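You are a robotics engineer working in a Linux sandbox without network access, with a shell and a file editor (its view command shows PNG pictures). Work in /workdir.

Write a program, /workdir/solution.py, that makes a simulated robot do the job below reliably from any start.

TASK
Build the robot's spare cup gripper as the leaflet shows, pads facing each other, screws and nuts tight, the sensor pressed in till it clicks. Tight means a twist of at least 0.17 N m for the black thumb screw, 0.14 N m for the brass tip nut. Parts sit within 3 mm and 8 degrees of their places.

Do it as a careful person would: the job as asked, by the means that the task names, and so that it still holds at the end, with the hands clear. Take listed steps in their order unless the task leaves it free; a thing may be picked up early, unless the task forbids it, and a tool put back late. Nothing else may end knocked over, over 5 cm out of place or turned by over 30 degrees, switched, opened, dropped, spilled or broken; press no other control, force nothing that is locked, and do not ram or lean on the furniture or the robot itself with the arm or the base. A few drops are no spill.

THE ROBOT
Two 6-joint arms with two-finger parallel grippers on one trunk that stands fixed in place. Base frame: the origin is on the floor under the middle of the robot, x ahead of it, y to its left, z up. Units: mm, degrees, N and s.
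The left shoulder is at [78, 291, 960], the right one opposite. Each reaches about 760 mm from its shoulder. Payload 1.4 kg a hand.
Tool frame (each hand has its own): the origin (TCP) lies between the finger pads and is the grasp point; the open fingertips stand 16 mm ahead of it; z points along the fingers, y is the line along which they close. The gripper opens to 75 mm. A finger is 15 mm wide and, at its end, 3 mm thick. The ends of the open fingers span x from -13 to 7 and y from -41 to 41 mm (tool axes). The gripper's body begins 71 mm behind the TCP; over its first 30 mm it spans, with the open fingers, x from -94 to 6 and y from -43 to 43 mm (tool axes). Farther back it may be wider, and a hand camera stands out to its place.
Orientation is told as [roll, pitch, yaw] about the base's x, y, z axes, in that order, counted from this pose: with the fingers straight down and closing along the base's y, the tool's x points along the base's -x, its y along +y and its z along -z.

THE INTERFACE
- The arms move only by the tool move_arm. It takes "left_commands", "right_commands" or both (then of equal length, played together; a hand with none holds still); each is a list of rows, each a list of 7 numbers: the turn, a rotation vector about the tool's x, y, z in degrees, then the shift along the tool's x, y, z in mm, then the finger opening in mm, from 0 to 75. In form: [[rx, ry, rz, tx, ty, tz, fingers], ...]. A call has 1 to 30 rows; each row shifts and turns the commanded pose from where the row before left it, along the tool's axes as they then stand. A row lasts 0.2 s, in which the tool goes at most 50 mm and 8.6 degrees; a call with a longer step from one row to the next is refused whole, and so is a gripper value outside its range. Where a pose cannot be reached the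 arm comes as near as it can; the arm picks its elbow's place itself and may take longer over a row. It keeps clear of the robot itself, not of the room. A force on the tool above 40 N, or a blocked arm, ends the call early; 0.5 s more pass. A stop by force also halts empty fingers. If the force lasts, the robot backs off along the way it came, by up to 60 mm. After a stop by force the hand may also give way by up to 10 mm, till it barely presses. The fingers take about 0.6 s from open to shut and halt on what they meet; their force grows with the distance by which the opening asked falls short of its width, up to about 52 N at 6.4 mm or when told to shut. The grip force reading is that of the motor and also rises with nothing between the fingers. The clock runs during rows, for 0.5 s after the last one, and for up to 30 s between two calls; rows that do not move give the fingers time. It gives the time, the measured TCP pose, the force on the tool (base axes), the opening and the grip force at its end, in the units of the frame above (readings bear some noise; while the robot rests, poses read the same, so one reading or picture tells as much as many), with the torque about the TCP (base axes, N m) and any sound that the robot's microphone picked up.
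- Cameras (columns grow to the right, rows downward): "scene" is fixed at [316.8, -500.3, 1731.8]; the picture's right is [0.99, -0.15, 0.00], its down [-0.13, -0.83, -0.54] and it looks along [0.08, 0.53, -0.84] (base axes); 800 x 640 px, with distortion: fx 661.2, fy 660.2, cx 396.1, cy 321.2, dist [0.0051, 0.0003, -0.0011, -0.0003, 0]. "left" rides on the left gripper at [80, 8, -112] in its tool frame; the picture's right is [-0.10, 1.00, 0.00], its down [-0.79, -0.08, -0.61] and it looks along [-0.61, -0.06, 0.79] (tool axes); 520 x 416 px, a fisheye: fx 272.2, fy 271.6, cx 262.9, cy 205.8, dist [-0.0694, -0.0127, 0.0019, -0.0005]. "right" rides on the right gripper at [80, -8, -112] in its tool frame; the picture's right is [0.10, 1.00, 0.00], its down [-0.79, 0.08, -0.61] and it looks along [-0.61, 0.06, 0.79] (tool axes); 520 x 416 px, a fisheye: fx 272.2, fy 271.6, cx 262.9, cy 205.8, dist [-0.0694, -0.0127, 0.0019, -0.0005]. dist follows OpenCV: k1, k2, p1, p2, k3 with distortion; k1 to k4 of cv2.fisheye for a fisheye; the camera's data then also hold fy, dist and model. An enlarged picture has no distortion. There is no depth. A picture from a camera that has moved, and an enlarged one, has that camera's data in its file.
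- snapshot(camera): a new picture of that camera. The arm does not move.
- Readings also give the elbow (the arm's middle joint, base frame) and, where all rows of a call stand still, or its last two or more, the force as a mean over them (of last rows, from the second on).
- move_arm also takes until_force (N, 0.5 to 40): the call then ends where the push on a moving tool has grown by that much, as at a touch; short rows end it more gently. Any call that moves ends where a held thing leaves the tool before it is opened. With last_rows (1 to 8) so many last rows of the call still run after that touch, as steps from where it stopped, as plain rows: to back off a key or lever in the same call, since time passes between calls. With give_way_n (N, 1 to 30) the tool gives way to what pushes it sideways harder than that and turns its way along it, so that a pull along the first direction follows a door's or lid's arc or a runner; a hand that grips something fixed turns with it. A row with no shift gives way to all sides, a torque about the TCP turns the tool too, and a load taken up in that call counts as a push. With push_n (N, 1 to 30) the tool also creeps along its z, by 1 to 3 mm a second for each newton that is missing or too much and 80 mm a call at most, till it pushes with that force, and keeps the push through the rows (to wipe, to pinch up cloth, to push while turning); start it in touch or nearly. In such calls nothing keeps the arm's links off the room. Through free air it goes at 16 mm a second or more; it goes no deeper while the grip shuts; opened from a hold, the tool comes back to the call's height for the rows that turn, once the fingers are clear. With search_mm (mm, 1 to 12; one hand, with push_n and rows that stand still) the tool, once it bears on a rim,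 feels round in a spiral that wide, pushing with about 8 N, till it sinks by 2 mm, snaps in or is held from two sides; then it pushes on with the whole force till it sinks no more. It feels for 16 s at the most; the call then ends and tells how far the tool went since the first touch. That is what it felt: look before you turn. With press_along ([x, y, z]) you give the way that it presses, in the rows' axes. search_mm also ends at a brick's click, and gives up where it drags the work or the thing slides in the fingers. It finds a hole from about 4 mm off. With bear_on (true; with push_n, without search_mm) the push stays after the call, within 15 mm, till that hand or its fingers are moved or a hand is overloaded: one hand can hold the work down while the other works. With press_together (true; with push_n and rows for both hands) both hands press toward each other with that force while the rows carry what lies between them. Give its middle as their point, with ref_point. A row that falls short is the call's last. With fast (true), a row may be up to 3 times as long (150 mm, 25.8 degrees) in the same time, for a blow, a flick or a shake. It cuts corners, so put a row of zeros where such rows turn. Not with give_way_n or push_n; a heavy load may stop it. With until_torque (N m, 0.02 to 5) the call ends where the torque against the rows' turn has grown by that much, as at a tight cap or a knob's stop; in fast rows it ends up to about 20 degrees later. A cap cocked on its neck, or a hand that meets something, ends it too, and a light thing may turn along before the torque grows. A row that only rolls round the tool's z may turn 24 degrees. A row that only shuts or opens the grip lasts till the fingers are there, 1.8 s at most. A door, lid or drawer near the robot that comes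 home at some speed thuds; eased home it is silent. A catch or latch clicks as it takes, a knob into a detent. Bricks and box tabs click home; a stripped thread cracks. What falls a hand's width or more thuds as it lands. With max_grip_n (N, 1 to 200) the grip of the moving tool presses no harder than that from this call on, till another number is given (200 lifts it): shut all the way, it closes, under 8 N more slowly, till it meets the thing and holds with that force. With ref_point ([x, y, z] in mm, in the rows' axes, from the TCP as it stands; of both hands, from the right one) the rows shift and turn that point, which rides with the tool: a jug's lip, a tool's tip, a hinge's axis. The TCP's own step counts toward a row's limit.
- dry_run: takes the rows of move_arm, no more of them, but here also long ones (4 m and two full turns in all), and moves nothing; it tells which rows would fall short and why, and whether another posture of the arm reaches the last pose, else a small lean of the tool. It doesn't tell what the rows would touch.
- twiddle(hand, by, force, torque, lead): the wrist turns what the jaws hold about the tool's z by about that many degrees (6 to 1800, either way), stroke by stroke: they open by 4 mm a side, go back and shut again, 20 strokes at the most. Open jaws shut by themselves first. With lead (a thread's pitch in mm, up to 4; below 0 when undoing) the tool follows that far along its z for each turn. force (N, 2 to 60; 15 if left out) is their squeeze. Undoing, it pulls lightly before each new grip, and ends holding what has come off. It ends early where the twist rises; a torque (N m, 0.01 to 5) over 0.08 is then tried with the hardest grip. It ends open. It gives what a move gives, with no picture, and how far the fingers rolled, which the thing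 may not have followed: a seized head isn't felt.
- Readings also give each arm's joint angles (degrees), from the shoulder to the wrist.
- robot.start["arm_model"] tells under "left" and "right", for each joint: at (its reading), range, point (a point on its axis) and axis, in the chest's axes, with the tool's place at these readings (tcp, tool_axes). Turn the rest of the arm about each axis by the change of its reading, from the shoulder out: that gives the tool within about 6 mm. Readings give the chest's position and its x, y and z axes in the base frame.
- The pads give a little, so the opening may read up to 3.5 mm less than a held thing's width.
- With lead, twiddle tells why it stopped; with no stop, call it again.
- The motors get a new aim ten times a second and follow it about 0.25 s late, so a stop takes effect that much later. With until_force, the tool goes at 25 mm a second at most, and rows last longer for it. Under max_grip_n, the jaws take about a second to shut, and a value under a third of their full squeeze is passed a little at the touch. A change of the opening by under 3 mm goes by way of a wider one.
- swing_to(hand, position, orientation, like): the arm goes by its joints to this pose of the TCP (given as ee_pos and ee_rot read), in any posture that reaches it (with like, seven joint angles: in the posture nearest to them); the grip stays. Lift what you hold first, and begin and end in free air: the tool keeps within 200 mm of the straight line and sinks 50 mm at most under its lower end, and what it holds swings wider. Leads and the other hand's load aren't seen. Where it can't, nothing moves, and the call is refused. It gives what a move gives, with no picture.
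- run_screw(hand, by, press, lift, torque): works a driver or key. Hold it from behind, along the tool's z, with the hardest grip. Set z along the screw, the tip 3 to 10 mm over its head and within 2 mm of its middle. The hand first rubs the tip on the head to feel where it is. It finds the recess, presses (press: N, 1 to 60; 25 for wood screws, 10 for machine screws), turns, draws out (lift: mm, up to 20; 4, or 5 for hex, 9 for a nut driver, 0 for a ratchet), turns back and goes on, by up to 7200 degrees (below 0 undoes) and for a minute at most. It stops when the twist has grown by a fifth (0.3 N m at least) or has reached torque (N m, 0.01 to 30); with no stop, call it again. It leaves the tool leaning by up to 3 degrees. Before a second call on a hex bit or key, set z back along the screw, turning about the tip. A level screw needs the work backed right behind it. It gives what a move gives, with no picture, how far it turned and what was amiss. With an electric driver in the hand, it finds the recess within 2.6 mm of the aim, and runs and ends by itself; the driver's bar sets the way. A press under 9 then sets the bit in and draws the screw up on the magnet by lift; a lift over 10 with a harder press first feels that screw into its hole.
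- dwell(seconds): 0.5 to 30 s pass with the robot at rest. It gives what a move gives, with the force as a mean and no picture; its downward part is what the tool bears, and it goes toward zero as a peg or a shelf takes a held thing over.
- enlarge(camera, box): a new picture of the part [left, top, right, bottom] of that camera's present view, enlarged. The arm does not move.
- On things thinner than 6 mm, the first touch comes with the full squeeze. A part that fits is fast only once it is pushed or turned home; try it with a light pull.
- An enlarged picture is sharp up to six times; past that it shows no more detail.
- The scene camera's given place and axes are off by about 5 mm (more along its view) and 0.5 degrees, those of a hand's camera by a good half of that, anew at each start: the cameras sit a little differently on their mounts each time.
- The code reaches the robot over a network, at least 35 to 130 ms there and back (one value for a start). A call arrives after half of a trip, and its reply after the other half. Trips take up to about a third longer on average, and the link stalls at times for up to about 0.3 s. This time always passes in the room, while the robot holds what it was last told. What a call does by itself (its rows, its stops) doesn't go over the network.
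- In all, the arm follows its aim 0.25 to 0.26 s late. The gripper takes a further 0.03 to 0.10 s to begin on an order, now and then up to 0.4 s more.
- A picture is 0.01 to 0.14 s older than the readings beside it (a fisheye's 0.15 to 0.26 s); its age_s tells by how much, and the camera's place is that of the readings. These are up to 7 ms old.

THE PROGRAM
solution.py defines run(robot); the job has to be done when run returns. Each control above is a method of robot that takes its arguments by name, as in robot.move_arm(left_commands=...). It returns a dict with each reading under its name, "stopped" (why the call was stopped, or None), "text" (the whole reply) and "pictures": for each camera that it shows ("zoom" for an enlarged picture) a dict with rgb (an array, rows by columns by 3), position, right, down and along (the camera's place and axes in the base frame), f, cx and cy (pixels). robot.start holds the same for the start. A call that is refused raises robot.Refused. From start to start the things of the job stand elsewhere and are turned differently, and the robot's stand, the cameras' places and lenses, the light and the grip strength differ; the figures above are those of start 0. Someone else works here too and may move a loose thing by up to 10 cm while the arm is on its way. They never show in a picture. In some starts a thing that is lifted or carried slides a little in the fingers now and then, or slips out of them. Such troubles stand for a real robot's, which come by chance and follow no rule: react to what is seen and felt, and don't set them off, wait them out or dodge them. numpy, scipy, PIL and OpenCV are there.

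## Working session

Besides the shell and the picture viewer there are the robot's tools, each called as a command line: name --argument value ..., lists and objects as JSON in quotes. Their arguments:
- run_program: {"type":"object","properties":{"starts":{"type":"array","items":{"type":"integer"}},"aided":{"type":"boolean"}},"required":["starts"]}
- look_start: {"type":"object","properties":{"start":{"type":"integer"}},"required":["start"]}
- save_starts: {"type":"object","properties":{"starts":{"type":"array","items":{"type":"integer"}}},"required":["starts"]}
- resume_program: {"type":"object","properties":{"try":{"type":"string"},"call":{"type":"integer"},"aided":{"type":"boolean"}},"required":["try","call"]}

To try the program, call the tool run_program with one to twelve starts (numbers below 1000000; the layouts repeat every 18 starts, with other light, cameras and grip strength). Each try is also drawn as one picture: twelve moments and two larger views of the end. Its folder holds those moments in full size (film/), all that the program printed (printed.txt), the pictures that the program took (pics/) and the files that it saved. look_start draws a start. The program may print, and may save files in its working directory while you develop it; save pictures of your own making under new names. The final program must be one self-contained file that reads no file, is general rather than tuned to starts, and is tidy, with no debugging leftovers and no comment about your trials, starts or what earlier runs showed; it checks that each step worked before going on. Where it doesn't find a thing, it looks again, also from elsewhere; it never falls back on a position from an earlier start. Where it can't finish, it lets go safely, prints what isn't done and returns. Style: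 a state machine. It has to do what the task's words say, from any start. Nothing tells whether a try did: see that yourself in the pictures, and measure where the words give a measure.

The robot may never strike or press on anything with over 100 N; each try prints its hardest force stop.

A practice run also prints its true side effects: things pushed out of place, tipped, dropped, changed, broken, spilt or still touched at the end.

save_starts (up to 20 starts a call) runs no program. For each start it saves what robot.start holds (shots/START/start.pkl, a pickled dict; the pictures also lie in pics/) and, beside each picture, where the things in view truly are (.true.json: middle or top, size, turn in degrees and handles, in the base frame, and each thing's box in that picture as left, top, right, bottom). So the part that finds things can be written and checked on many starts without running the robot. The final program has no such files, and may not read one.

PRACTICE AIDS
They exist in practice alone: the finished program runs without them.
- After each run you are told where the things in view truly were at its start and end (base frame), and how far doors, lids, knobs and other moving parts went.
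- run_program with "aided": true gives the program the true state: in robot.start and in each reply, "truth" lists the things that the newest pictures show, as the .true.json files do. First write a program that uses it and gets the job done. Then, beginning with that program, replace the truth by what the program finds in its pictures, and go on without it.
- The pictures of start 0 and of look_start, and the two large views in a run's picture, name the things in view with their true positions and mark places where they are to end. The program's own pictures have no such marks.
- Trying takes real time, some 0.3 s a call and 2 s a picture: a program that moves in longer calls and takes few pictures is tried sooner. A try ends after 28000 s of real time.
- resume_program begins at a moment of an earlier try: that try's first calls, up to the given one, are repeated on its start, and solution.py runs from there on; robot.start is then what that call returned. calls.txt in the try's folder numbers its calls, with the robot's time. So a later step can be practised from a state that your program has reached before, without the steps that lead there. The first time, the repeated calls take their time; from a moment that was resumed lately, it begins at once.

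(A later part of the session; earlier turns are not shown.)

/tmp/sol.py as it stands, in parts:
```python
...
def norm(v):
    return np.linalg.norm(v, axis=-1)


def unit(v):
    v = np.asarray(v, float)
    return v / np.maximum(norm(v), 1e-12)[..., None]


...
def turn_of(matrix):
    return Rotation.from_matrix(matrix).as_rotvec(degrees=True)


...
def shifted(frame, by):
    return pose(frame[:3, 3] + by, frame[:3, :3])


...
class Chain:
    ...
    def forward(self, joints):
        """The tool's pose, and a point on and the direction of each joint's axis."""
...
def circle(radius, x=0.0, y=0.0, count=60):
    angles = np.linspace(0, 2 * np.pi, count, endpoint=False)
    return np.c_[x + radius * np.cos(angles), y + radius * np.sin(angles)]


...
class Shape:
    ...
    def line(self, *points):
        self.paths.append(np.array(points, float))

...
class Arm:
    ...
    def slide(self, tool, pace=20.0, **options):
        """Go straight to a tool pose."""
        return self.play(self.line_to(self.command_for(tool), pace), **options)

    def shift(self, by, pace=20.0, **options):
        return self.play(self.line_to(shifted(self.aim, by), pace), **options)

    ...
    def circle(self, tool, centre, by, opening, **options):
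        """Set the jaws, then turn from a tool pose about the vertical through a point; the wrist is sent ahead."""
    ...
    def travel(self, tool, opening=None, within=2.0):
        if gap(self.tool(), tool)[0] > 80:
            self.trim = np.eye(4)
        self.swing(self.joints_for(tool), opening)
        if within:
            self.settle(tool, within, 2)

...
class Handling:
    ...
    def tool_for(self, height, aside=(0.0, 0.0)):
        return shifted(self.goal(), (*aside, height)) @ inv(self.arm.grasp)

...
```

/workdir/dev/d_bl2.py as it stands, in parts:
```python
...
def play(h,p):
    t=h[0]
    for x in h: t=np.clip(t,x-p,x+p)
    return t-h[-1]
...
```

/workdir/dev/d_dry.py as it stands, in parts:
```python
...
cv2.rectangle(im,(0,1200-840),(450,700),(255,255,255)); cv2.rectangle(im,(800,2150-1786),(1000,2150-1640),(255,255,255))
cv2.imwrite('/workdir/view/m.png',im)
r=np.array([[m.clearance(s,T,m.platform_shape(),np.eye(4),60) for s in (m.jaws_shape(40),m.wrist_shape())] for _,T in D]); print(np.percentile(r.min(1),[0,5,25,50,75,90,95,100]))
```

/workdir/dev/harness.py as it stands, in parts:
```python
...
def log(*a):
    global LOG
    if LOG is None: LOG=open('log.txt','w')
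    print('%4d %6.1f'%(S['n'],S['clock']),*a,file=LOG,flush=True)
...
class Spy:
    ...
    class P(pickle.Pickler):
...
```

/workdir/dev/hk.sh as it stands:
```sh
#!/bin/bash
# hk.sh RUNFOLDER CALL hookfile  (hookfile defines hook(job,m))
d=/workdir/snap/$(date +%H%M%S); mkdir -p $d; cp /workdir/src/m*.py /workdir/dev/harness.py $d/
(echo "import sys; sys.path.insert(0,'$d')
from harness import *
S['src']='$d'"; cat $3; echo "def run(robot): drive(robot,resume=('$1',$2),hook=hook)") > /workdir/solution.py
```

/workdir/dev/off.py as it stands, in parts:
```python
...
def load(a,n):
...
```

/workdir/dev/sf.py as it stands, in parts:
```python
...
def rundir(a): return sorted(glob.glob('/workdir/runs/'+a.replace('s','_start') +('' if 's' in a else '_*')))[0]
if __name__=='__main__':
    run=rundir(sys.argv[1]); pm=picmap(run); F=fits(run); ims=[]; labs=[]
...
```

run_program --starts '[131,135,138,133]'

```text
start 131: the program ran to its end; ended at 319 s after 353 calls; force stops 0; side effects: none; picture: runs/034_start131/film.png
truly, at the start (base frame, mm): brass pinion middle [450.0, 341.0, 745.0], turned 179.0 degrees; blue cover middle [365.0, 403.0, 755.0], turned -91.0 degrees; jaw rack middle [619.0, 160.0, 786.0], turned -174.0 degrees; steel dowel middle [360.0, -90.0, 759.0], turned -90.0 degrees; white finger middle [455.0, -352.0, 768.0], turned 17.0 degrees; orange pad middle [323.0, -397.0, 762.0], turned 121.0 degrees; grey tip plate middle [329.0, 17.0, 744.0], turned -131.0 degrees; jaw rack middle [573.0, 280.0, 786.0], turned 97.0 degrees; steel dowel middle [360.0, -140.0, 759.0], turned -90.0 degrees; white finger middle [611.0, -230.0, 768.0], turned -18.0 degrees; orange pad middle [569.0, -76.0, 762.0], turned 166.0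 degrees; grey tip plate middle [431.0, -30.0, 744.0], turned 145.0 degrees; cup sensor middle [560.0, -199.0, 750.0], turned -134.0 degrees; black thumb screw middle [490.0, -156.0, 758.0], turned -19.0 degrees; brass tip nut middle [642.0, -285.0, 747.0], turned 64.0 degrees; black thumb screw middle [356.0, 110.0, 758.0], turned 85.0 degrees
truly, at the end (base frame, mm): brass pinion middle [450.0, 341.0, 745.0], turned 179.0 degrees; blue cover middle [365.0, 403.0, 755.0], turned -91.0 degrees; jaw rack middle [619.0, 160.0, 786.0], turned -174.0 degrees; steel dowel middle [360.0, -90.0, 759.0], turned -90.0 degrees; white finger middle [455.0, -352.0, 768.0], turned 17.0 degrees; orange pad middle [323.0, -397.0, 762.0], turned 121.0 degrees; grey tip plate middle [329.0, 17.0, 744.0], turned -131.0 degrees; jaw rack middle [573.0, 280.0, 786.0], turned 97.0 degrees; steel dowel middle [360.0, -140.0, 759.0], turned -90.0 degrees; white finger middle [611.0, -230.0, 768.0], turned -18.0 degrees; orange pad middle [569.0, -76.0, 762.0], turned 166.0 degrees; grey tip plate middle [431.0, -30.0, 744.0], turned 145.0 degrees; cup sensor middle [560.0, -199.0, 750.0], turned -134.0 degrees; black thumb screw middle [490.0, -156.0, 758.0], turned -19.0 degrees; brass tip nut middle [642.0, -285.0, 747.0], turned 64.0 degrees; black thumb screw middle [356.0, 110.0, 758.0], turned 85.0 degrees
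seated 0 real 254 cpu 15

start 135: the program ran to its end; ended at 319 s after 353 calls; force stops 0; side effects: none; picture: runs/034_start135/film.png
truly, at the start (base frame, mm): brass pinion middle [422.0, 52.0, 745.0], turned 18.0 degrees; blue cover middle [434.0, 460.0, 755.0], turned -93.0 degrees; jaw rack middle [600.0, 372.0, 786.0], turned -132.0 degrees; steel dowel middle [436.0, -69.0, 759.0], turned -89.0 degrees; white finger middle [692.0, -129.0, 768.0], turned -100.0 degrees; orange pad middle [400.0, 168.0, 762.0], turned 91.0 degrees; grey tip plate middle [418.0, 263.0, 744.0], turned -135.0 degrees; jaw rack middle [637.0, 508.0, 786.0], turned 157.0 degrees; steel dowel middle [436.0, -119.0, 759.0], turned -89.0 degrees; white finger middle [607.0, -182.0, 768.0], turned 168.0 degrees; orange pad middle [568.0, -179.0, 747.0], turned -103.0 degrees; grey tip plate middle [615.0, -50.0, 744.0], turned 100.0 degrees; cup sensor middle [468.0, 12.0, 750.0], turned -179.0 degrees; black thumb screw middle [677.0, -314.0, 758.0], turned -157.0 degrees; brass tip nut middle [487.0, -337.0, 747.0], turned 151.0 degrees; black thumb screw middle [400.0, -247.0, 758.0], turned 84.0 degrees
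truly, at the end (base frame, mm): brass pinion middle [422.0, 52.0, 745.0], turned 18.0 degrees; blue cover middle [434.0, 460.0, 755.0], turned -93.0 degrees; jaw rack middle [600.0, 372.0, 786.0], turned -132.0 degrees; steel dowel middle [436.0, -69.0, 759.0], turned -89.0 degrees; white finger middle [692.0, -129.0, 768.0], turned -100.0 degrees; orange pad middle [400.0, 168.0, 762.0], turned 91.0 degrees; grey tip plate middle [418.0, 263.0, 744.0], turned -135.0 degrees; jaw rack middle [637.0, 508.0, 786.0], turned 157.0 degrees; steel dowel middle [436.0, -119.0, 759.0], turned -89.0 degrees; white finger middle [607.0, -182.0, 768.0], turned 168.0 degrees; orange pad middle [568.0, -179.0, 747.0], turned -103.0 degrees; grey tip plate middle [615.0, -50.0, 744.0], turned 100.0 degrees; cup sensor middle [468.0, 12.0, 750.0], turned -179.0 degrees; black thumb screw middle [677.0, -314.0, 758.0], turned -157.0 degrees; brass tip nut middle [487.0, -337.0, 747.0], turned 151.0 degrees; black thumb screw middle [400.0, -247.0, 758.0], turned 84.0 degrees
seated 0 real 251 cpu 16

start 138: the program ran to its end; ended at 306 s after 354 calls; force stops 0; side effects: none; picture: runs/034_start138/film.png
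truly, at the start (base frame, mm): brass pinion middle [501.0, 431.0, 745.0], turned -17.0 degrees; blue cover middle [340.0, 327.0, 755.0], turned -93.0 degrees; jaw rack middle [509.0, 287.0, 786.0], turned -177.0 degrees; steel dowel middle [342.0, -111.0, 759.0], turned -85.0 degrees; white finger middle [495.0, -285.0, 768.0], turned -72.0 degrees; orange pad middle [564.0, -15.0, 762.0], turned 109.0 degrees; grey tip plate middle [635.0, -59.0, 744.0], turned -69.0 degrees; jaw rack middle [504.0, 546.0, 786.0], turned 176.0 degrees; steel dowel middle [346.0, -161.0, 759.0], turned -85.0 degrees; white finger middle [502.0, -422.0, 768.0], turned -85.0 degrees; orange pad middle [373.0, -407.0, 762.0], turned -42.0 degrees; grey tip plate middle [415.0, -36.0, 744.0], turned 171.0 degrees; cup sensor middle [384.0, 56.0, 750.0], turned 61.0 degrees; black thumb screw middle [486.0, -85.0, 758.0], turned 31.0 degrees; brass tip nut middle [652.0, -224.0, 747.0], turned 109.0 degrees; black thumb screw middle [553.0, -179.0, 758.0], turned -15.0 degrees
truly, at the end (base frame, mm): brass pinion middle [501.0, 431.0, 745.0], turned -17.0 degrees; blue cover middle [340.0, 327.0, 755.0], turned -93.0 degrees; jaw rack middle [509.0, 287.0, 786.0], turned -177.0 degrees; steel dowel middle [342.0, -111.0, 759.0], turned -85.0 degrees; white finger middle [495.0, -285.0, 768.0], turned -72.0 degrees; orange pad middle [564.0, -15.0, 762.0], turned 109.0 degrees; grey tip plate middle [635.0, -59.0, 744.0], turned -69.0 degrees; jaw rack middle [504.0, 546.0, 786.0], turned 176.0 degrees; steel dowel middle [346.0, -161.0, 759.0], turned -85.0 degrees; white finger middle [502.0, -422.0, 768.0], turned -85.0 degrees; orange pad middle [373.0, -407.0, 762.0], turned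 -42.0 degrees; grey tip plate middle [415.0, -36.0, 744.0], turned 171.0 degrees; cup sensor middle [384.0, 56.0, 750.0], turned 61.0 degrees; black thumb screw middle [486.0, -85.0, 758.0], turned 31.0 degrees; brass tip nut middle [652.0, -224.0, 747.0], turned 109.0 degrees; black thumb screw middle [553.0, -179.0, 758.0], turned -15.0 degrees
seated 0 real 245 cpu 15

start 133: the program ran to its end; ended at 229 s after 244 calls; force stops 0; side effects: none; picture: runs/034_start133/film.png
truly, at the start (base frame, mm): brass pinion middle [479.0, 339.0, 745.0], turned -66.0 degrees; blue cover middle [353.0, 314.0, 755.0], turned -84.0 degrees; jaw rack middle [489.0, 198.0, 786.0], turned 82.0 degrees; steel dowel middle [342.0, -182.0, 759.0], turned -93.0 degrees; white finger middle [578.0, -24.0, 768.0], turned -80.0 degrees; orange pad middle [392.0, -500.0, 762.0], turned 104.0 degrees; grey tip plate middle [353.0, 148.0, 744.0], turned -169.0 degrees; jaw rack middle [374.0, 77.0, 786.0], turned 33.0 degrees; steel dowel middle [340.0, -232.0, 759.0], turned -93.0 degrees; white finger middle [589.0, -198.0, 768.0], turned 91.0 degrees; orange pad middle [471.0, -173.0, 762.0], turned -167.0 degrees; grey tip plate middle [517.0, -133.0, 744.0], turned 159.0 degrees; cup sensor middle [472.0, -320.0, 750.0], turned -126.0 degrees; black thumb screw middle [536.0, -274.0, 758.0], turned -19.0 degrees; brass tip nut middle [599.0, -328.0, 747.0], turned 2.0 degrees; black thumb screw middle [598.0, -140.0, 758.0], turned -173.0 degrees
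truly, at the end (base frame, mm): brass pinion middle [479.0, 339.0, 745.0], turned -66.0 degrees; blue cover middle [353.0, 314.0, 755.0], turned -84.0 degrees; jaw rack middle [489.0, 198.0, 786.0], turned 82.0 degrees; steel dowel middle [342.0, -182.0, 759.0], turned -93.0 degrees; white finger middle [578.0, -24.0, 768.0], turned -80.0 degrees; orange pad middle [392.0, -500.0, 762.0], turned 104.0 degrees; grey tip plate middle [353.0, 148.0, 744.0], turned -169.0 degrees; jaw rack middle [374.0, 77.0, 786.0], turned 33.0 degrees; steel dowel middle [340.0, -232.0, 759.0], turned -93.0 degrees; white finger middle [589.0, -198.0, 768.0], turned 91.0 degrees; orange pad middle [471.0, -173.0, 762.0], turned -167.0 degrees; grey tip plate middle [517.0, -133.0, 744.0], turned 159.0 degrees; cup sensor middle [472.0, -320.0, 750.0], turned -126.0 degrees; black thumb screw middle [536.0, -274.0, 758.0], turned -19.0 degrees; brass tip nut middle [599.0, -328.0, 747.0], turned 2.0 degrees; black thumb screw middle [598.0, -140.0, 758.0], turned -173.0 degrees
seated 0 real 184 cpu 12
```

```bash
cd /workdir/dev && cat > d_el.py <<'E'
from util import *
import m7_cell
G={}
for f in sorted(glob.glob('/workdir/runs/034_*/D.pkl')):
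    for e in pickle.load(open(f,'rb')):
        ch=e['chain']; T,P,A=ch.forward(e['q'])
        e['J']=np.c_[np.radians(np.cross(A,T[:3,3]-P)),A].T
        Jm=np.c_[np.cross(A,T[:3,3]-P)/1000,A]
        e['tau']=Jm@e['w']; e['tau2']=Jm@e['w2']
        e['r']=np.r_[(e['tool']-e['model'])[:3,3],turn_of(e['tool'][:3,:3]@e['model'][:3,:3].T)]
        e['dq']=np.linalg.solve(e['J'],e['r'])
        a=np.radians(e['q'][0])*ch.signs[0]; e['B']=np.array([[np.cos(a),np.sin(a),0],[-np.sin(a),np.cos(a),0],[0,0,1]])
        G.setdefault((f[-9:-6],e['p']),[]).append(e)
def A(g,k): return np.array([e[k] for e in g])
def scat(x,y,w=300,h=220,lab='',lx=None,ly=None):
    im=np.full((h,w,3),40,np.uint8); lx=lx or np.abs(x).max()*1.05; ly=ly or np.abs(y).max()*1.05
    cv2.line(im,(0,h//2),(w,h//2),(110,)*3); cv2.line(im,(w//2,0),(w//2,h),(110,)*3); cv2.rectangle(im,(0,0),(w,h),(255,)*3)
    for a,b in zip(x,y): cv2.circle(im,(int((a/lx+1)*w/2),int((1-b/ly)*h/2)),1,(0,255,0),-1)
    cv2.putText(im,'%s x%.2f y%.2f'%(lab,lx,ly),(3,12),0,0.4,(0,255,255),1,cv2.LINE_AA); return im
if __name__=='__main__':
    for k,g in G.items():
        B=g[0]['B']
        print(k,g[0]['q'].round(),'true-model sd',(A(g,'r')[:,:3]@B.T).std(0),'dq sd',A(g,'dq').std(0),'read-want',np.array([B@(e['J']@(e['q']-e['want']))[:3] for e in g]).std(0),'creep',np.array([B@(e['J']@(e['q2']-e['q']))[:3] for e in g]).std(0))
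    C=lambda k,c=True: np.vstack([A(g,k)-c*A(g,k).mean(0) for g in G.values()])
    rows=[np.hstack([scat(x[:,j],y[:,j],lab=l+str(j+1)) for j in range(6)]) for x,y,l in ((C('tau',0),C('dq'),'dq/tau'),(C('aim',0)-C('q',0),C('dq'),'dq/aim-q'),(C('aim',0)-C('q',0),C('tau',0),'tau/aim-q'),(C('aim',0)-C('q0',0),C('aim',0)-C('q',0),'aim-q/aim-q0'),(C('q',0)-C('q0',0),C('dq'),'dq/move'))]
    cv2.imwrite('/workdir/view/m.png',np.vstack(rows))
E
python d_el.py
```

```text
('131', 25) [25. 30. 88. 34. 90. 17.] true-model sd [0.27 0.97 0.49] dq sd [0.15 0.16 0.26 0.23 0.15 0.09] read-want [0.6  0.63 0.9 ] creep [0.11 0.08 0.11]
('131', 5) [ 28.  42.  67.  66. 111.  86.] true-model sd [0.2  1.06 0.57] dq sd [0.13 0.06 0.12 0.11 0.05 0.05] read-want [0.79 0.61 0.84] creep [0.1  0.09 0.21]
('131', 10) [ 23.  39.  73.  57.  66. -76.] true-model sd [0.22 1.13 0.57] dq sd [0.14 0.07 0.14 0.12 0.04 0.05] read-want [0.78 0.56 0.86] creep [0.15 0.14 0.09]
('133', 25) [34. 42. 70. 41. 88. 21.] true-model sd [0.27 1.18 0.59] dq sd [0.15 0.12 0.24 0.19 0.1  0.08] read-want [0.61 0.5  0.89] creep [0.09 0.12 0.34]
('133', 10) [ 32.  53.  48.  67.  63. -72.] true-model sd [0.31 1.15 0.64] dq sd [0.13 0.29 0.54 0.4  0.07 0.07] read-want [0.79 0.5  1.25] creep [0.28 0.11 0.32]
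('135', 25) [16. 35. 81. 36. 89. 23.] true-model sd [0.31 1.06 0.59] dq sd [0.14 0.11 0.19 0.17 0.12 0.08] read-want [0.66 0.46 1.09] creep [0.1  0.14 0.1 ]
('135', 5) [ 20.  46.  59.  68. 109.  92.] true-model sd [0.54 1.07 0.83] dq sd [0.14 0.14 0.34 0.22 0.09 0.09] read-want [0.87 0.59 1.29] creep [0.48 0.14 0.34]
('135', 10) [ 14.  44.  64.  59.  64. -69.] true-model sd [0.34 1.18 0.68] dq sd [0.15 0.08 0.15 0.1  0.04 0.06] read-want [0.96 0.53 1.13] creep [0.11 0.06 0.12]
('138', 25) [24. 29. 91. 32. 87. 18.] true-model sd [0.47 1.05 0.55] dq sd [0.16 0.18 0.35 0.3  0.17 0.13] read-want [0.52 0.4  0.66] creep [0.2  0.1  0.11]
('138', 5) [ 27.  39.  71.  62. 108.  87.] true-model sd [0.46 1.06 0.55] dq sd [0.14 0.15 0.25 0.18 0.06 0.08] read-want [0.67 0.51 0.92] creep [0.08 0.06 0.08]
('138', 10) [ 22.  38.  74.  56.  63. -75.] true-model sd [0.3  1.   0.58] dq sd [0.12 0.09 0.16 0.13 0.05 0.07] read-want [0.62 0.63 0.71] creep [0.14 0.09 0.26]
```

View /workdir/view/m.png

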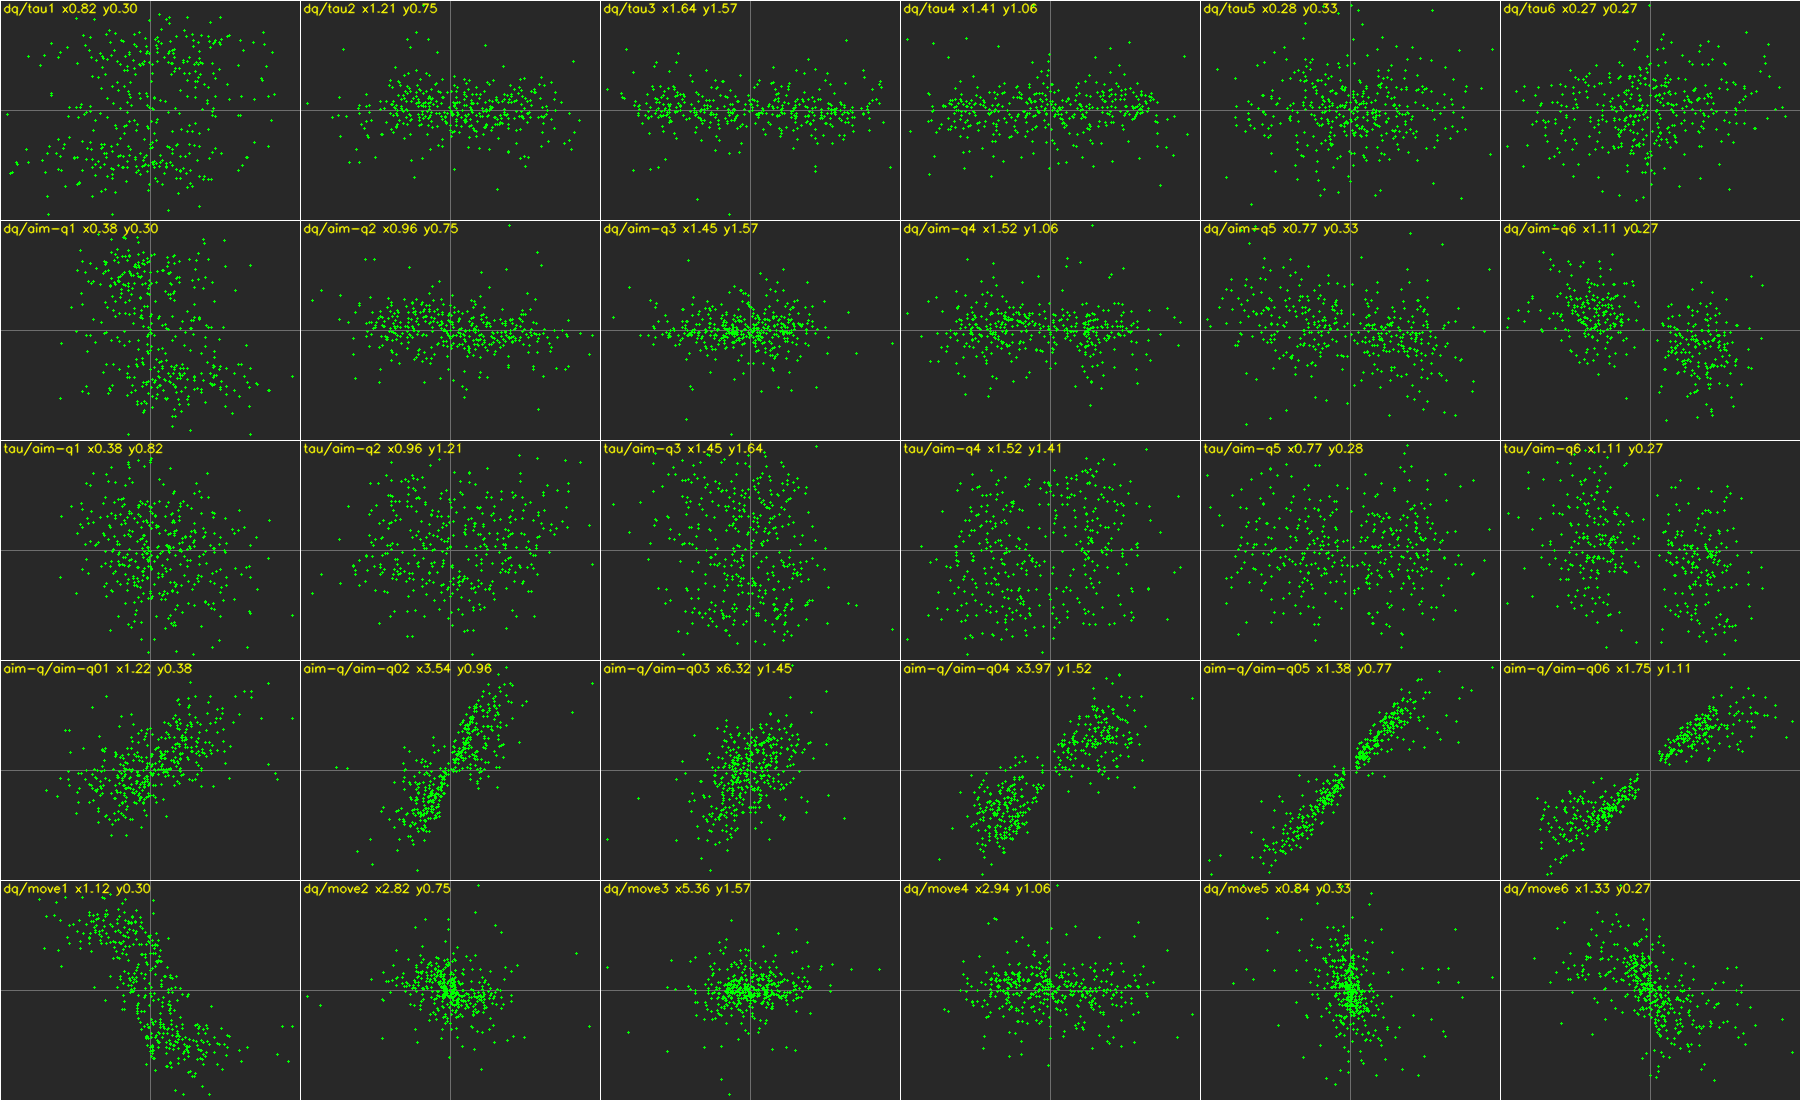

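```bash
cd /workdir/dev && cat > d_el2.py <<'E'
from d_el import *
from scipy.optimize import least_squares
def states(g,b,L,mode):
    s=np.zeros(6); out=[]; prev=g[0]['q0']
    def go(s,d):
        if mode=='play': return np.clip(s-d*L,-b,b)
        return s+(-b*np.sign(d)-s)*(1-np.exp(-np.abs(d)/L))
    for e in g:
        s=go(s,e['q']-prev); out.append(s); s=go(s,e['q2']-e['q']); prev=e['q2']
    return np.array(out)
def res(x,mode,raw=False):
    R=[]
    for g in G.values():
        s=states(g,x[:6],x[6:12],mode); r=A(g,'r')-np.einsum('nij,nj->ni',A(g,'J'),s); r=r[1:]-r[1:].mean(0); B=g[0]['B']
        R.append(np.c_[r[:,:3]@B.T,r[:,3:]@B.T*3])
    R=np.vstack(R); return R if raw else R.ravel()
print('none',res(np.r_[np.zeros(6),np.ones(6)],'play',1).std(0))
for mode,L in (('play',1.0),('play',0.4),('dahl',0.15)):
    f=least_squares(res,np.r_[.16,[.04]*5,[L]*6],args=(mode,),bounds=(1e-3,5),loss='soft_l1',f_scale=0.4)
    print(mode,f.x.round(3)*10,res(f.x,mode,1).std(0))
X=[];Y=[]
for g in G.values():
    s=states(g,f.x[:6],f.x[6:],'dahl'); d=A(g,'dq')[:,0]; d=d-(d-s[:,0]).mean(); mv=(A(g,'q')-A(g,'q0'))[:,0]
    X+=list(np.c_[mv[1:],d[:-1],d[1:],s[1:,0]])
X=np.array(X); X*=np.sign(X[:,:1])
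cv2.imwrite('/workdir/view/m.png',np.hstack([scat(X[k,0],X[k,2],400,400,lab=l,lx=1,ly=.35) for k,l in ((X[:,1]>0.08,'reversal'),(abs(X[:,1])<0.08,'mid'),(X[:,1]<-0.08,'same'))]+[scat(X[:,3],X[:,2],400,400,'pred')]))
E
python d_el2.py
```

```text
none [0.35 1.09 0.61 0.21 0.31 0.36]
play [1.56 0.71 0.01 0.28 0.81 0.58 9.82 7.88 7.1  4.72 7.61 7.41] [0.31 0.24 0.34 0.19 0.27 0.16]
play [1.56 0.71 0.01 0.28 0.86 0.57 9.8  7.88 0.49 4.57 6.96 7.4 ] [0.31 0.24 0.34 0.19 0.27 0.16]
dahl [1.82 0.76 0.02 0.3  1.01 0.63 1.88 0.94 0.14 0.59 1.49 0.67] [0.31 0.31 0.33 0.19 0.27 0.17]
```

View /workdir/view/m.png

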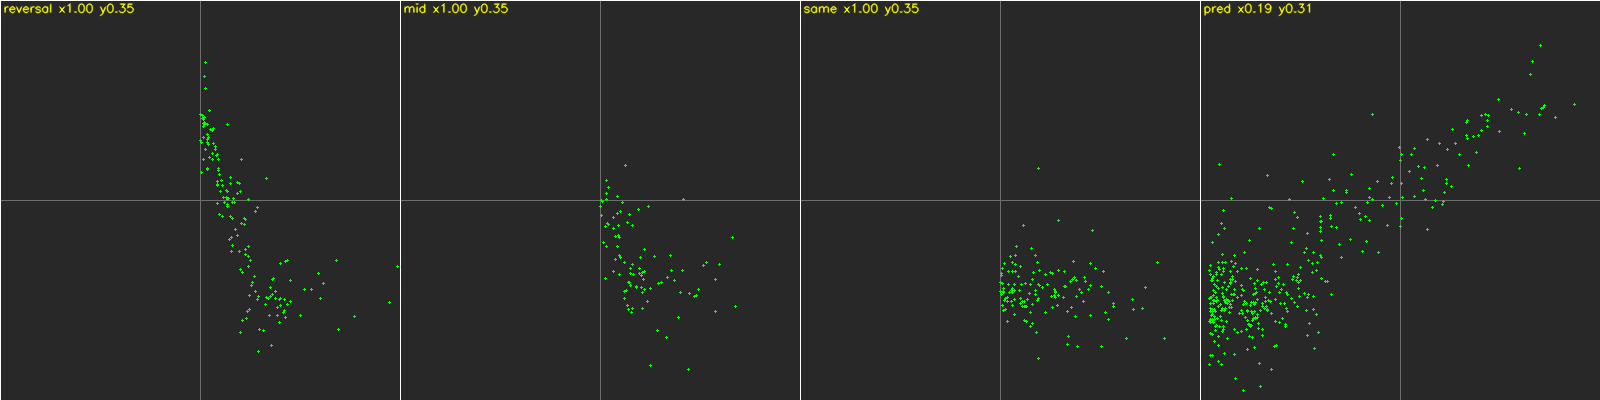

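```bash
cd /workdir/dev && cat > d_el3.py <<'E'
from d_el import *
from scipy.optimize import least_squares
for k,g in G.items():
    B=g[0]['B']; E=np.array([B@(e['J']@(e['q']-e['want']))[:3] for e in g]); dz=np.diff(A(g,'d')[:,2],prepend=0)
    print(k,'mean',E.mean(0),'down',E[dz<-1.5].mean(0),'up',E[dz>1.5].mean(0),'joint mean',(A(g,'q')-A(g,'want')).mean(0))
def pred(x,g):
    u=A(g,'aim')-A(g,'q0'); F,W,P,V=x[:6],x[6:12],x[12],x[13:19]
    return A(g,'aim')-F*(u/W)/(1+np.abs(u/W)**P)**(1/P)-V*u
def res(x,raw=False):
    R=[]
    for g in G.values():
        r=np.einsum('nij,nj->ni',A(g,'J'),A(g,'q')-pred(x,g)); B=g[0]['B']; R.append(np.c_[r[:,:3]@B.T,r[:,3:]@B.T*4])
    R=np.vstack(R); return R if raw else R.ravel()
x=np.r_[0.06, 0.26, 0.12, 0.58, 0.52, 0.57,0.15, 0.3, 0.3, 0.62, 0.6, 0.62,2.6,np.zeros(6)]
print(res(x,1).std(0),res(x,1).mean(0))
f=least_squares(lambda y: np.r_[res(y),y[13:]*30,(y-x)[6:12]*4],x); print(f.x,res(f.x,1).std(0))
R=res(f.x,1); print(np.corrcoef(R.T)); print('lag1',[np.corrcoef(R[1:,j],R[:-1,j])[0,1].round(2) for j in range(6)])
size=np.concatenate([[norm((e['J']@(e['aim']-p['aim']))[:3]) for p,e in zip(g[:1]+g,g)] for g in G.values()])
for lo,hi in((0.01,2),(2,3),(3,4),(4,6),(6,8),(8,30)): k=(size>lo)&(size<hi); print(lo,hi,k.sum(),R[k].std(0))
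E
python d_el3.py
```

```text
('131', 25) mean [-0.05  0.35 -0.11] down [-0.14  0.37 -0.11] up [-0.17  0.48 -0.13] joint mean [-0.05  0.08 -0.12  0.14 -0.04 -0.05]
('131', 5) mean [-0.19  0.17  0.18] down [0.18 0.27 0.15] up [-0.69  0.02  0.32] joint mean [-0.03  0.08 -0.18  0.22 -0.04 -0.  ]
('131', 10) mean [-0.49  1.02 -0.12] down [-0.42  0.99 -0.17] up [-0.77  1.01 -0.2 ] joint mean [-0.14 -0.01  0.03  0.11 -0.03 -0.02]
('133', 25) mean [-0.22  0.2   0.12] down [-0.1   0.25  0.17] up [-0.33  0.24  0.1 ] joint mean [-0.   -0.04  0.02  0.04  0.06  0.04]
('133', 10) mean [-0.14  0.38 -0.03] down [ 0.01  0.38 -0.11] up [-0.31  0.33  0.39] joint mean [-0.03  0.03 -0.06  0.09  0.05 -0.03]
('135', 25) mean [-1.26 -0.1  -0.46] down [-1.15 -0.06 -0.39] up [-1.43 -0.17 -0.4 ] joint mean [ 0.02 -0.17  0.34 -0.06  0.03  0.04]
('135', 5) mean [-1.47 -0.2   0.1 ] down [-1.27 -0.24  0.32] up [-1.65 -0.16 -0.14] joint mean [ 0.02 -0.24  0.38  0.03 -0.02  0.06]
('135', 10) mean [-0.99  0.16  0.41] down [-0.5   0.12  0.65] up [-1.72  0.32  0.03] joint mean [-0.03 -0.22  0.28 -0.01 -0.02  0.08]
('138', 25) mean [-0.17  0.03 -0.2 ] down [-0.01 -0.   -0.02] up [-0.3   0.14 -0.42] joint mean [ 0.03 -0.02  0.08 -0.05  0.09  0.02]
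('138', 5) mean [ 0.02 -0.3  -0.07] down [ 0.32 -0.23  0.03] up [-0.38 -0.54 -0.13] joint mean [ 0.03  0.03 -0.03  0.03 -0.01  0.05]
('138', 10) mean [ 0.48  0.27 -0.43] down [ 0.74  0.58 -0.63] up [ 0.08 -0.08 -0.31] joint mean [-0.02  0.11 -0.08 -0.06  0.03  0.07]
[0.94 0.64 1.01 0.34 0.71 0.46] [-0.38  0.19 -0.05  0.01  0.28  0.18]
[0.08 0.29 0.1  0.58 0.57 0.56 0.28 0.58 0.64 0.96 0.68 0.68 4.27 0.02 0.04 0.04 0.   0.   0.  ] [0.87 0.64 0.94 0.32 0.67 0.45]
[[ 1.    0.06  0.27  0.05 -0.59 -0.01]
 [ 0.06  1.   -0.04  0.03 -0.01  0.19]
 [ 0.27 -0.04  1.   -0.07 -0.36 -0.01]
 [ 0.05  0.03 -0.07  1.   -0.01 -0.21]
 [-0.59 -0.01 -0.36 -0.01  1.    0.03]
 [-0.01  0.19 -0.01 -0.21  0.03  1.  ]]
lag1 [np.float64(0.49), np.float64(0.4), np.float64(0.16), np.float64(-0.07), np.float64(0.11), np.float64(0.11)]
0.01 2 27 [0.83 0.64 0.76 0.25 0.56 0.45]
2 3 33 [0.92 0.64 0.71 0.26 0.62 0.4 ]
3 4 41 [0.87 0.49 0.97 0.36 0.71 0.45]
4 6 119 [0.8  0.64 1.05 0.31 0.62 0.41]
6 8 110 [0.95 0.68 1.   0.32 0.69 0.49]
8 30 55 [0.74 0.66 0.72 0.33 0.63 0.46]
```

```bash
cd /workdir && cat > /tmp/h.py <<'E'
def hook(job,m):
    h=job.handling; arm=h.arm; cell=job.cell
    arm.travel(h.tool_for(70))
    for s in (0.03,0.06,0.12,0.25,0.5,1.0):
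        d=m.unit((0.5,0.5,-0.7)); arm.slide(h.tool_for(70)); arm.shift(d*6,6,rest=3); P=[]
        for k in range(14):
            arm.play([m.shifted(arm.aim,d*s*j) for j in (1,2,3)],rest=2); P.append(arm.reading[:3,3]-arm.aim[:3,3])
        log('NOISE',s,np.diff(P,axis=0).std(0),np.diff(P,axis=0).mean(0))
E
dev/hk.sh 032_start135 279 /tmp/h.py
```

```text
(no output)
```

resume_program --try "032_start135" --call 279

```text
start 135: the program ran to its end; ended at 417 s after 98 calls; force stops 0; side effects: gripper dowel1 is still touched; gripper rack0 is still touched; picture: runs/035_start135/film.png
truly, at the start (base frame, mm): brass pinion middle [422.0, 52.0, 745.0], turned 18.0 degrees; blue cover middle [434.0, 460.0, 755.0], turned -93.0 degrees; jaw rack middle [600.0, 372.0, 786.0], turned -132.0 degrees; steel dowel middle [436.0, -69.0, 759.0], turned -89.0 degrees; white finger middle [692.0, -129.0, 768.0], turned -100.0 degrees; orange pad middle [400.0, 168.0, 762.0], turned 91.0 degrees; grey tip plate middle [418.0, 263.0, 744.0], turned -135.0 degrees; jaw rack middle [637.0, 508.0, 786.0], turned 157.0 degrees; steel dowel middle [436.0, -119.0, 759.0], turned -89.0 degrees; white finger middle [607.0, -182.0, 768.0], turned 168.0 degrees; orange pad middle [568.0, -179.0, 747.0], turned -103.0 degrees; grey tip plate middle [615.0, -50.0, 744.0], turned 100.0 degrees; cup sensor middle [468.0, 12.0, 750.0], turned -179.0 degrees; black thumb screw middle [677.0, -314.0, 758.0], turned -157.0 degrees; brass tip nut middle [487.0, -337.0, 747.0], turned 151.0 degrees; black thumb screw middle [400.0, -247.0, 758.0], turned 84.0 degrees
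truly, at the end (base frame, mm): brass pinion middle [530.0, 150.0, 805.0], turned 0.0 degrees; blue cover middle [434.0, 460.0, 755.0], turned -93.0 degrees; jaw rack middle [526.0, 135.0, 846.0], turned -88.0 degrees; steel dowel middle [547.0, 236.0, 813.0], turned 157.0 degrees; white finger middle [692.0, -129.0, 768.0], turned -100.0 degrees; orange pad middle [400.0, 168.0, 762.0], turned 91.0 degrees; grey tip plate middle [418.0, 263.0, 744.0], turned -135.0 degrees; jaw rack middle [535.0, 172.0, 846.0], turned 90.0 degrees; steel dowel middle [528.0, 83.0, 852.0], turned -14.0 degrees; white finger middle [607.0, -182.0, 768.0], turned 168.0 degrees; orange pad middle [568.0, -179.0, 747.0], turned -103.0 degrees; grey tip plate middle [615.0, -50.0, 744.0], turned 100.0 degrees; cup sensor middle [468.0, 12.0, 750.0], turned -179.0 degrees; black thumb screw middle [677.0, -314.0, 758.0], turned -157.0 degrees; brass tip nut middle [487.0, -337.0, 747.0], turned 151.0 degrees; black thumb screw middle [400.0, -247.0, 758.0], turned 84.0 degrees
seated 4 real 109 cpu 1
```

```bash
cd /workdir && grep NOISE runs/035_start135/log.txt
```

```text
 297  292.2 NOISE 0.03 [0.05 0.08 0.05] [-0.05  0.01 -0.05]
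 313  317.1 NOISE 0.06 [0.3  0.32 0.24] [ 0.04 -0.08 -0.06]
 329  342.1 NOISE 0.12 [0.22 0.33 0.35] [-0.05 -0.09 -0.02]
 345  366.9 NOISE 0.25 [0.62 0.22 0.98] [-0.16  0.02 -0.02]
 361  391.7 NOISE 0.5 [0.61 0.53 0.65] [0.27 0.21 0.22]
 377  416.9 NOISE 1.0 [0.54 0.5  0.86] [0.02 0.03 0.39]
```

```bash
cd /workdir/dev && for k in "thumb screw" dowel finger "jaw rack" "tip nut" "tip plate" cover pinion; do echo "== $k"; python d_dip.py 032 "$k" | tail -n +15 | grep -E '\) .*\) .*\) ' | cut -c1-420; done
```

```text
== thumb screw
129@688: (-0.7 0.9 13.2|0 -0 -0) (3.6 1.1 14.4|0 -1 0) OK(-0.1 -0.4 8.9|0 0 0) 
131@514: (-0.6 -1.8 13.1|-0 -0 -0) (-1.3 0.1 13.0|-0 -0 -0) OK(0.4 0.8 9.7|-0 -0 0) 
135@778: (0.9 1.0 14.5|-1 -0 0) (0.6 1.6 15.7|-1 -0 0) (0.1 4.4 13.8|-1 -0 -0) (0.0 1.2 16.4|-1 -0 0) (-0.0 1.1 16.8|-1 -0 -0) (-0.5 1.1 15.6|-1 -0 -0) (1.1 1.4 15.7|-1 0 -0) (-0.9 1.6 14.3|-1 -0 -0) (0.5 -0.4 14.4|-1 0 0) (0.7 4.6 13.4|-0 -0 -0) (-1.5 0.4 15.1|-0 0 0) (1.6 -0.3 14.6|-1 0 -0) 
136@913: (0.3 -3.0 13.5|0 0 -0) (1.5 -3.8 13.5|-0 0 -1) (-0.3 -3.0 13.5|0 0 -0) (1.4 -2.8 13.5|-0 -0 -0) (0.9 -2.8 13.4|-0 0 -0) (2.0 -4.5 13.5|0 0 -1) (0.6 -2.9 13.4|-0 0 -1) (1.6 -3.7 13.5|-0 0 -1) (3.0 -3.8 13.5|-0 0 -1) (0.2 -1.6 13.4|-0 0 -0) (1.6 -5.9 13.5|0 -0 -1) (1.5 -3.0 13.4|-0 0 -1) 
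136@1206: (-3.6 -2.4 13.6|-0 0 -0) (-4.9 -1.5 13.5|-1 0 0) (-4.4 -2.0 13.6|-1 0 0) (-3.5 -1.7 13.5|-0 0 -0) (-5.9 -1.7 13.5|-1 0 0) (-4.1 -2.3 13.5|-0 0 0) (-5.4 -1.1 13.4|-0 0 -0) (-3.5 -3.8 13.6|0 0 -0) (-2.7 -1.7 13.4|-0 0 0) (-4.1 -1.2 13.5|-0 -0 -0) (-3.0 -3.5 13.6|-0 0 -0) (-3.7 -1.3 13.4|-0 0 -0) 
== dowel
128@514: (-1.9 -1.1 10.2|0 -0 0) (-2.6 -2.5 10.0|-0 0 0) (-2.7 -0.9 9.5|0 0 0) (-2.9 1.2 9.6|0 0 0) (-2.6 -1.6 9.9|-0 0 0) (-1.9 -0.0 9.8|-0 0 0) (-1.7 -0.9 9.9|-0 0 0) (-2.6 -1.6 9.8|0 0 0) (-2.5 1.4 9.9|1 0 0) (-5.4 -0.5 11.3|0 1 0) (-1.7 0.1 10.8|1 1 0) (-5.2 1.1 11.1|-0 1 0) 
133@270: (-0.8 1.0 8.2|-0 1 -0) (0.3 0.2 6.8|0 -0 0) (-0.6 -1.3 8.6|-0 1 -0) (-0.1 0.6 7.8|0 0 0) (0.3 0.1 7.4|0 0 -0) (1.3 2.4 9.5|1 0 -0) (-2.3 2.4 9.5|0 0 0) OK(0.3 0.2 5.7|0 -0 0) 
135@211: (-0.2 -0.3 9.3|0 1 0) (-0.1 0.1 9.0|-0 0 0) (-1.2 0.8 7.0|0 1 0) (-0.2 -1.2 9.0|-0 0 -0) OK(-1.2 0.5 5.0|-0 0 -0) 
135@293: (0.8 0.0 10.0|0 -0 -1) (0.6 -0.9 10.4|-0 -0 0) (1.6 -0.9 10.5|-0 -0 0) (1.4 -0.1 10.1|-0 -0 0) (0.3 -0.8 10.9|-0 -0 0) (1.3 -1.9 10.7|0 -0 -0) (1.9 0.9 11.0|0 -1 0) (0.6 -1.9 10.9|-0 -0 -0) (2.9 -0.5 11.6|-0 -1 0) (0.2 1.0 12.5|-0 -1 0) (1.8 -1.5 12.4|0 -1 -0) (1.6 1.1 12.4|0 -0 -0) 
136@284: (2.4 -1.2 9.8|-0 0 -1) (1.6 0.1 9.7|1 1 -1) OK(0.4 0.0 3.7|-0 0 -0) 
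136@378: (-2.6 0.5 9.5|0 0 -0) (-2.7 -1.7 9.6|-0 1 0) (-2.6 -1.6 9.6|-0 1 -0) (-2.8 1.3 9.7|-0 0 -0) (-3.9 0.7 9.4|-0 1 -0) (-4.5 -0.7 9.2|-0 1 -0) (-2.4 -1.4 9.4|-0 1 -0) (-5.3 1.4 9.3|0 1 -0) (-3.7 -0.3 8.8|0 1 -0) (-2.2 0.4 8.9|0 1 -0) (-3.9 2.1 8.9|0 1 -0) OK(0.1 -0.3 3.3|-0 -0 -0) 
138@238: (0.2 -1.4 9.9|-1 0 0) (-0.2 2.6 9.7|-0 0 0) OK(-0.1 -0.3 6.7|0 0 0) 
138@305: (-0.1 0.6 7.2|0 0 0) (0.2 -1.2 8.8|0 0 -0) OK(-0.2 0.4 5.2|-0 0 0) 
== finger
126@719: (-0.5 -0.1 60.8|-1 0 0) (-0.4 -1.5 63.8|-2 0 0) OK(-0.5 -0.0 56.3|-1 0 -0) 
126@875: (-3.6 2.1 63.1|0 -0 0) (-2.9 2.7 63.9|0 0 0) (-2.4 2.0 63.8|0 0 1) (-3.6 3.4 63.6|1 0 0) (-2.0 2.4 63.7|0 0 -1) (-1.1 3.5 63.7|0 -0 1) (-3.5 3.5 63.7|1 0 0) (-2.1 3.0 63.8|1 0 -0) (-3.5 2.9 63.8|0 0 0) (-2.3 1.1 63.8|1 0 -0) (-0.8 3.5 63.8|1 0 -0) (-3.7 3.5 63.8|0 -0 2) 
131@710: (-0.2 2.4 63.1|0 -0 0) (0.1 1.0 63.2|2 -0 -0) (-0.0 3.6 63.0|0 -0 -0) (1.1 2.8 62.7|0 -0 0) (0.8 2.8 62.8|1 -0 0) (1.3 2.7 62.7|-0 -0 -0) (0.8 2.3 62.8|0 -0 -0) (3.0 3.0 62.9|-0 -0 -0) (0.0 3.9 62.8|-1 -0 0) (1.7 0.2 62.7|1 -0 -0) (1.7 2.7 62.8|0 -0 0) (-0.7 2.7 62.7|0 -0 -0) 
135@1311: (-2.7 -0.7 63.4|-0 1 -0) (-0.4 -3.5 63.6|-1 1 0) (-3.7 -3.6 63.3|-1 1 -1) (-0.1 -2.3 62.9|-0 1 -0) OK(0.3 -0.0 57.1|0 -0 -0) 
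== jaw rack
127@164: (-0.5 1.2 9.5|0 -0 -0) (-0.1 -1.6 8.0|-0 -1 0) OK(-0.8 -0.4 5.8|-0 0 0) 
128@239: (-1.2 2.5 10.0|0 -0 -0) (-0.3 1.4 10.0|-0 -0 -0) (-2.3 4.9 9.6|1 0 -0) (1.5 1.9 10.0|0 0 0) (-0.0 4.5 9.7|1 0 -0) (-1.9 2.8 9.9|0 0 -0) (0.4 3.2 9.9|0 0 -0) (-2.3 4.3 9.6|1 0 -1) OK(1.6 0.0 4.0|0 -0 -0) 
131@153: (0.7 -2.4 9.3|0 -0 0) (0.2 -2.2 9.3|-0 -0 0) OK(-1.0 0.6 4.4|1 0 -0) 
133@168: (0.6 -0.5 8.0|0 0 0) (-0.5 1.1 10.1|0 1 0) (-1.9 0.9 9.9|1 1 -0) OK(3.2 0.4 3.8|0 -0 0) 
143@191: (0.7 1.1 10.0|0 -0 -0) (0.8 0.9 9.9|0 -0 0) (0.9 -0.9 8.7|-0 -0 0) (-0.5 -2.7 9.5|-1 0 0) (0.8 -0.3 7.4|0 -0 -0) (-0.8 -0.1 7.6|0 0 0) (-0.0 1.3 9.9|0 -0 -0) (0.7 0.2 7.0|0 -0 0) (-0.2 -0.6 6.9|0 0 -0) (-0.0 2.5 10.0|-0 -0 -0) (-1.5 1.4 10.0|-0 0 -0) OK(1.6 -0.7 6.3|0 0 0) 
== tip nut
136@2220: (5.4 0.6 10.8|0 -4 0) (3.6 1.4 10.3|0 -3 0) (4.3 2.3 10.2|-0 -2 0) (3.7 1.2 10.6|0 -3 -0) (2.6 -0.2 10.5|0 -3 0) (3.9 0.5 10.3|-0 -2 0) (3.2 0.8 10.4|0 -2 -0) (3.0 -0.9 10.1|-0 -2 0) (3.3 0.8 10.3|-0 -2 0) OK(-0.1 0.5 5.9|0 0 0) 
== tip plate
127@972: (-0.0 0.5 4.8|-2 -0 -0) (0.7 -0.4 4.6|-2 -0 0) (0.1 0.3 4.5|-1 0 0) (0.1 0.5 4.6|-2 0 -0) (0.5 0.3 4.5|-2 -0 0) (0.3 0.0 4.2|-2 -0 0) (1.9 0.3 4.6|-2 0 0) (-1.9 0.3 4.5|-1 0 0) OK(-0.2 -3.5 3.1|0 0 -0) 
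127@1123: (0.2 0.2 15.9|0 0 -0) (1.7 1.2 16.4|1 0 -0) OK(-0.2 -1.0 14.2|0 0 -2) 
136@2020: (-1.2 -0.3 16.2|0 0 0) (-0.8 0.5 16.7|-1 -0 0) (-1.0 0.3 17.7|0 0 -0) OK(-0.9 -0.1 13.2|0 0 -0) 
138@1611: (0.8 1.4 16.7|1 -0 0) (-0.5 0.9 16.5|0 0 -0) OK(0.0 0.2 14.7|1 -0 0) 
== cover
129@426: (-4.8 1.4 71.2|0 1 0) (-3.3 1.1 70.2|-0 2 -0) OK(3.3 0.2 63.7|-0 -1 -0) 
129@458: (0.8 -0.5 13.1|-0 -2 -0) (-3.3 1.6 15.7|0 -0 -1) (1.9 -0.3 14.5|-0 -1 0) (0.4 -0.8 15.6|-0 -0 0) (-0.0 2.5 15.1|0 0 -0) (0.3 1.0 15.5|-0 -0 -0) OK(2.2 -0.6 12.0|-0 -0 -1) 
== pinion
126@85: (-0.6 1.4 7.8|0 0 -0) (0.6 -0.2 7.9|0 0 -0) OK(-1.5 -1.1 4.4|-0 0 0) 
129@80: (0.4 1.0 8.0|-0 0 -0) (0.4 1.4 8.8|0 0 -0) (0.1 1.0 9.1|0 0 -0) OK(-0.2 0.1 3.0|-0 -0 -0) 
```

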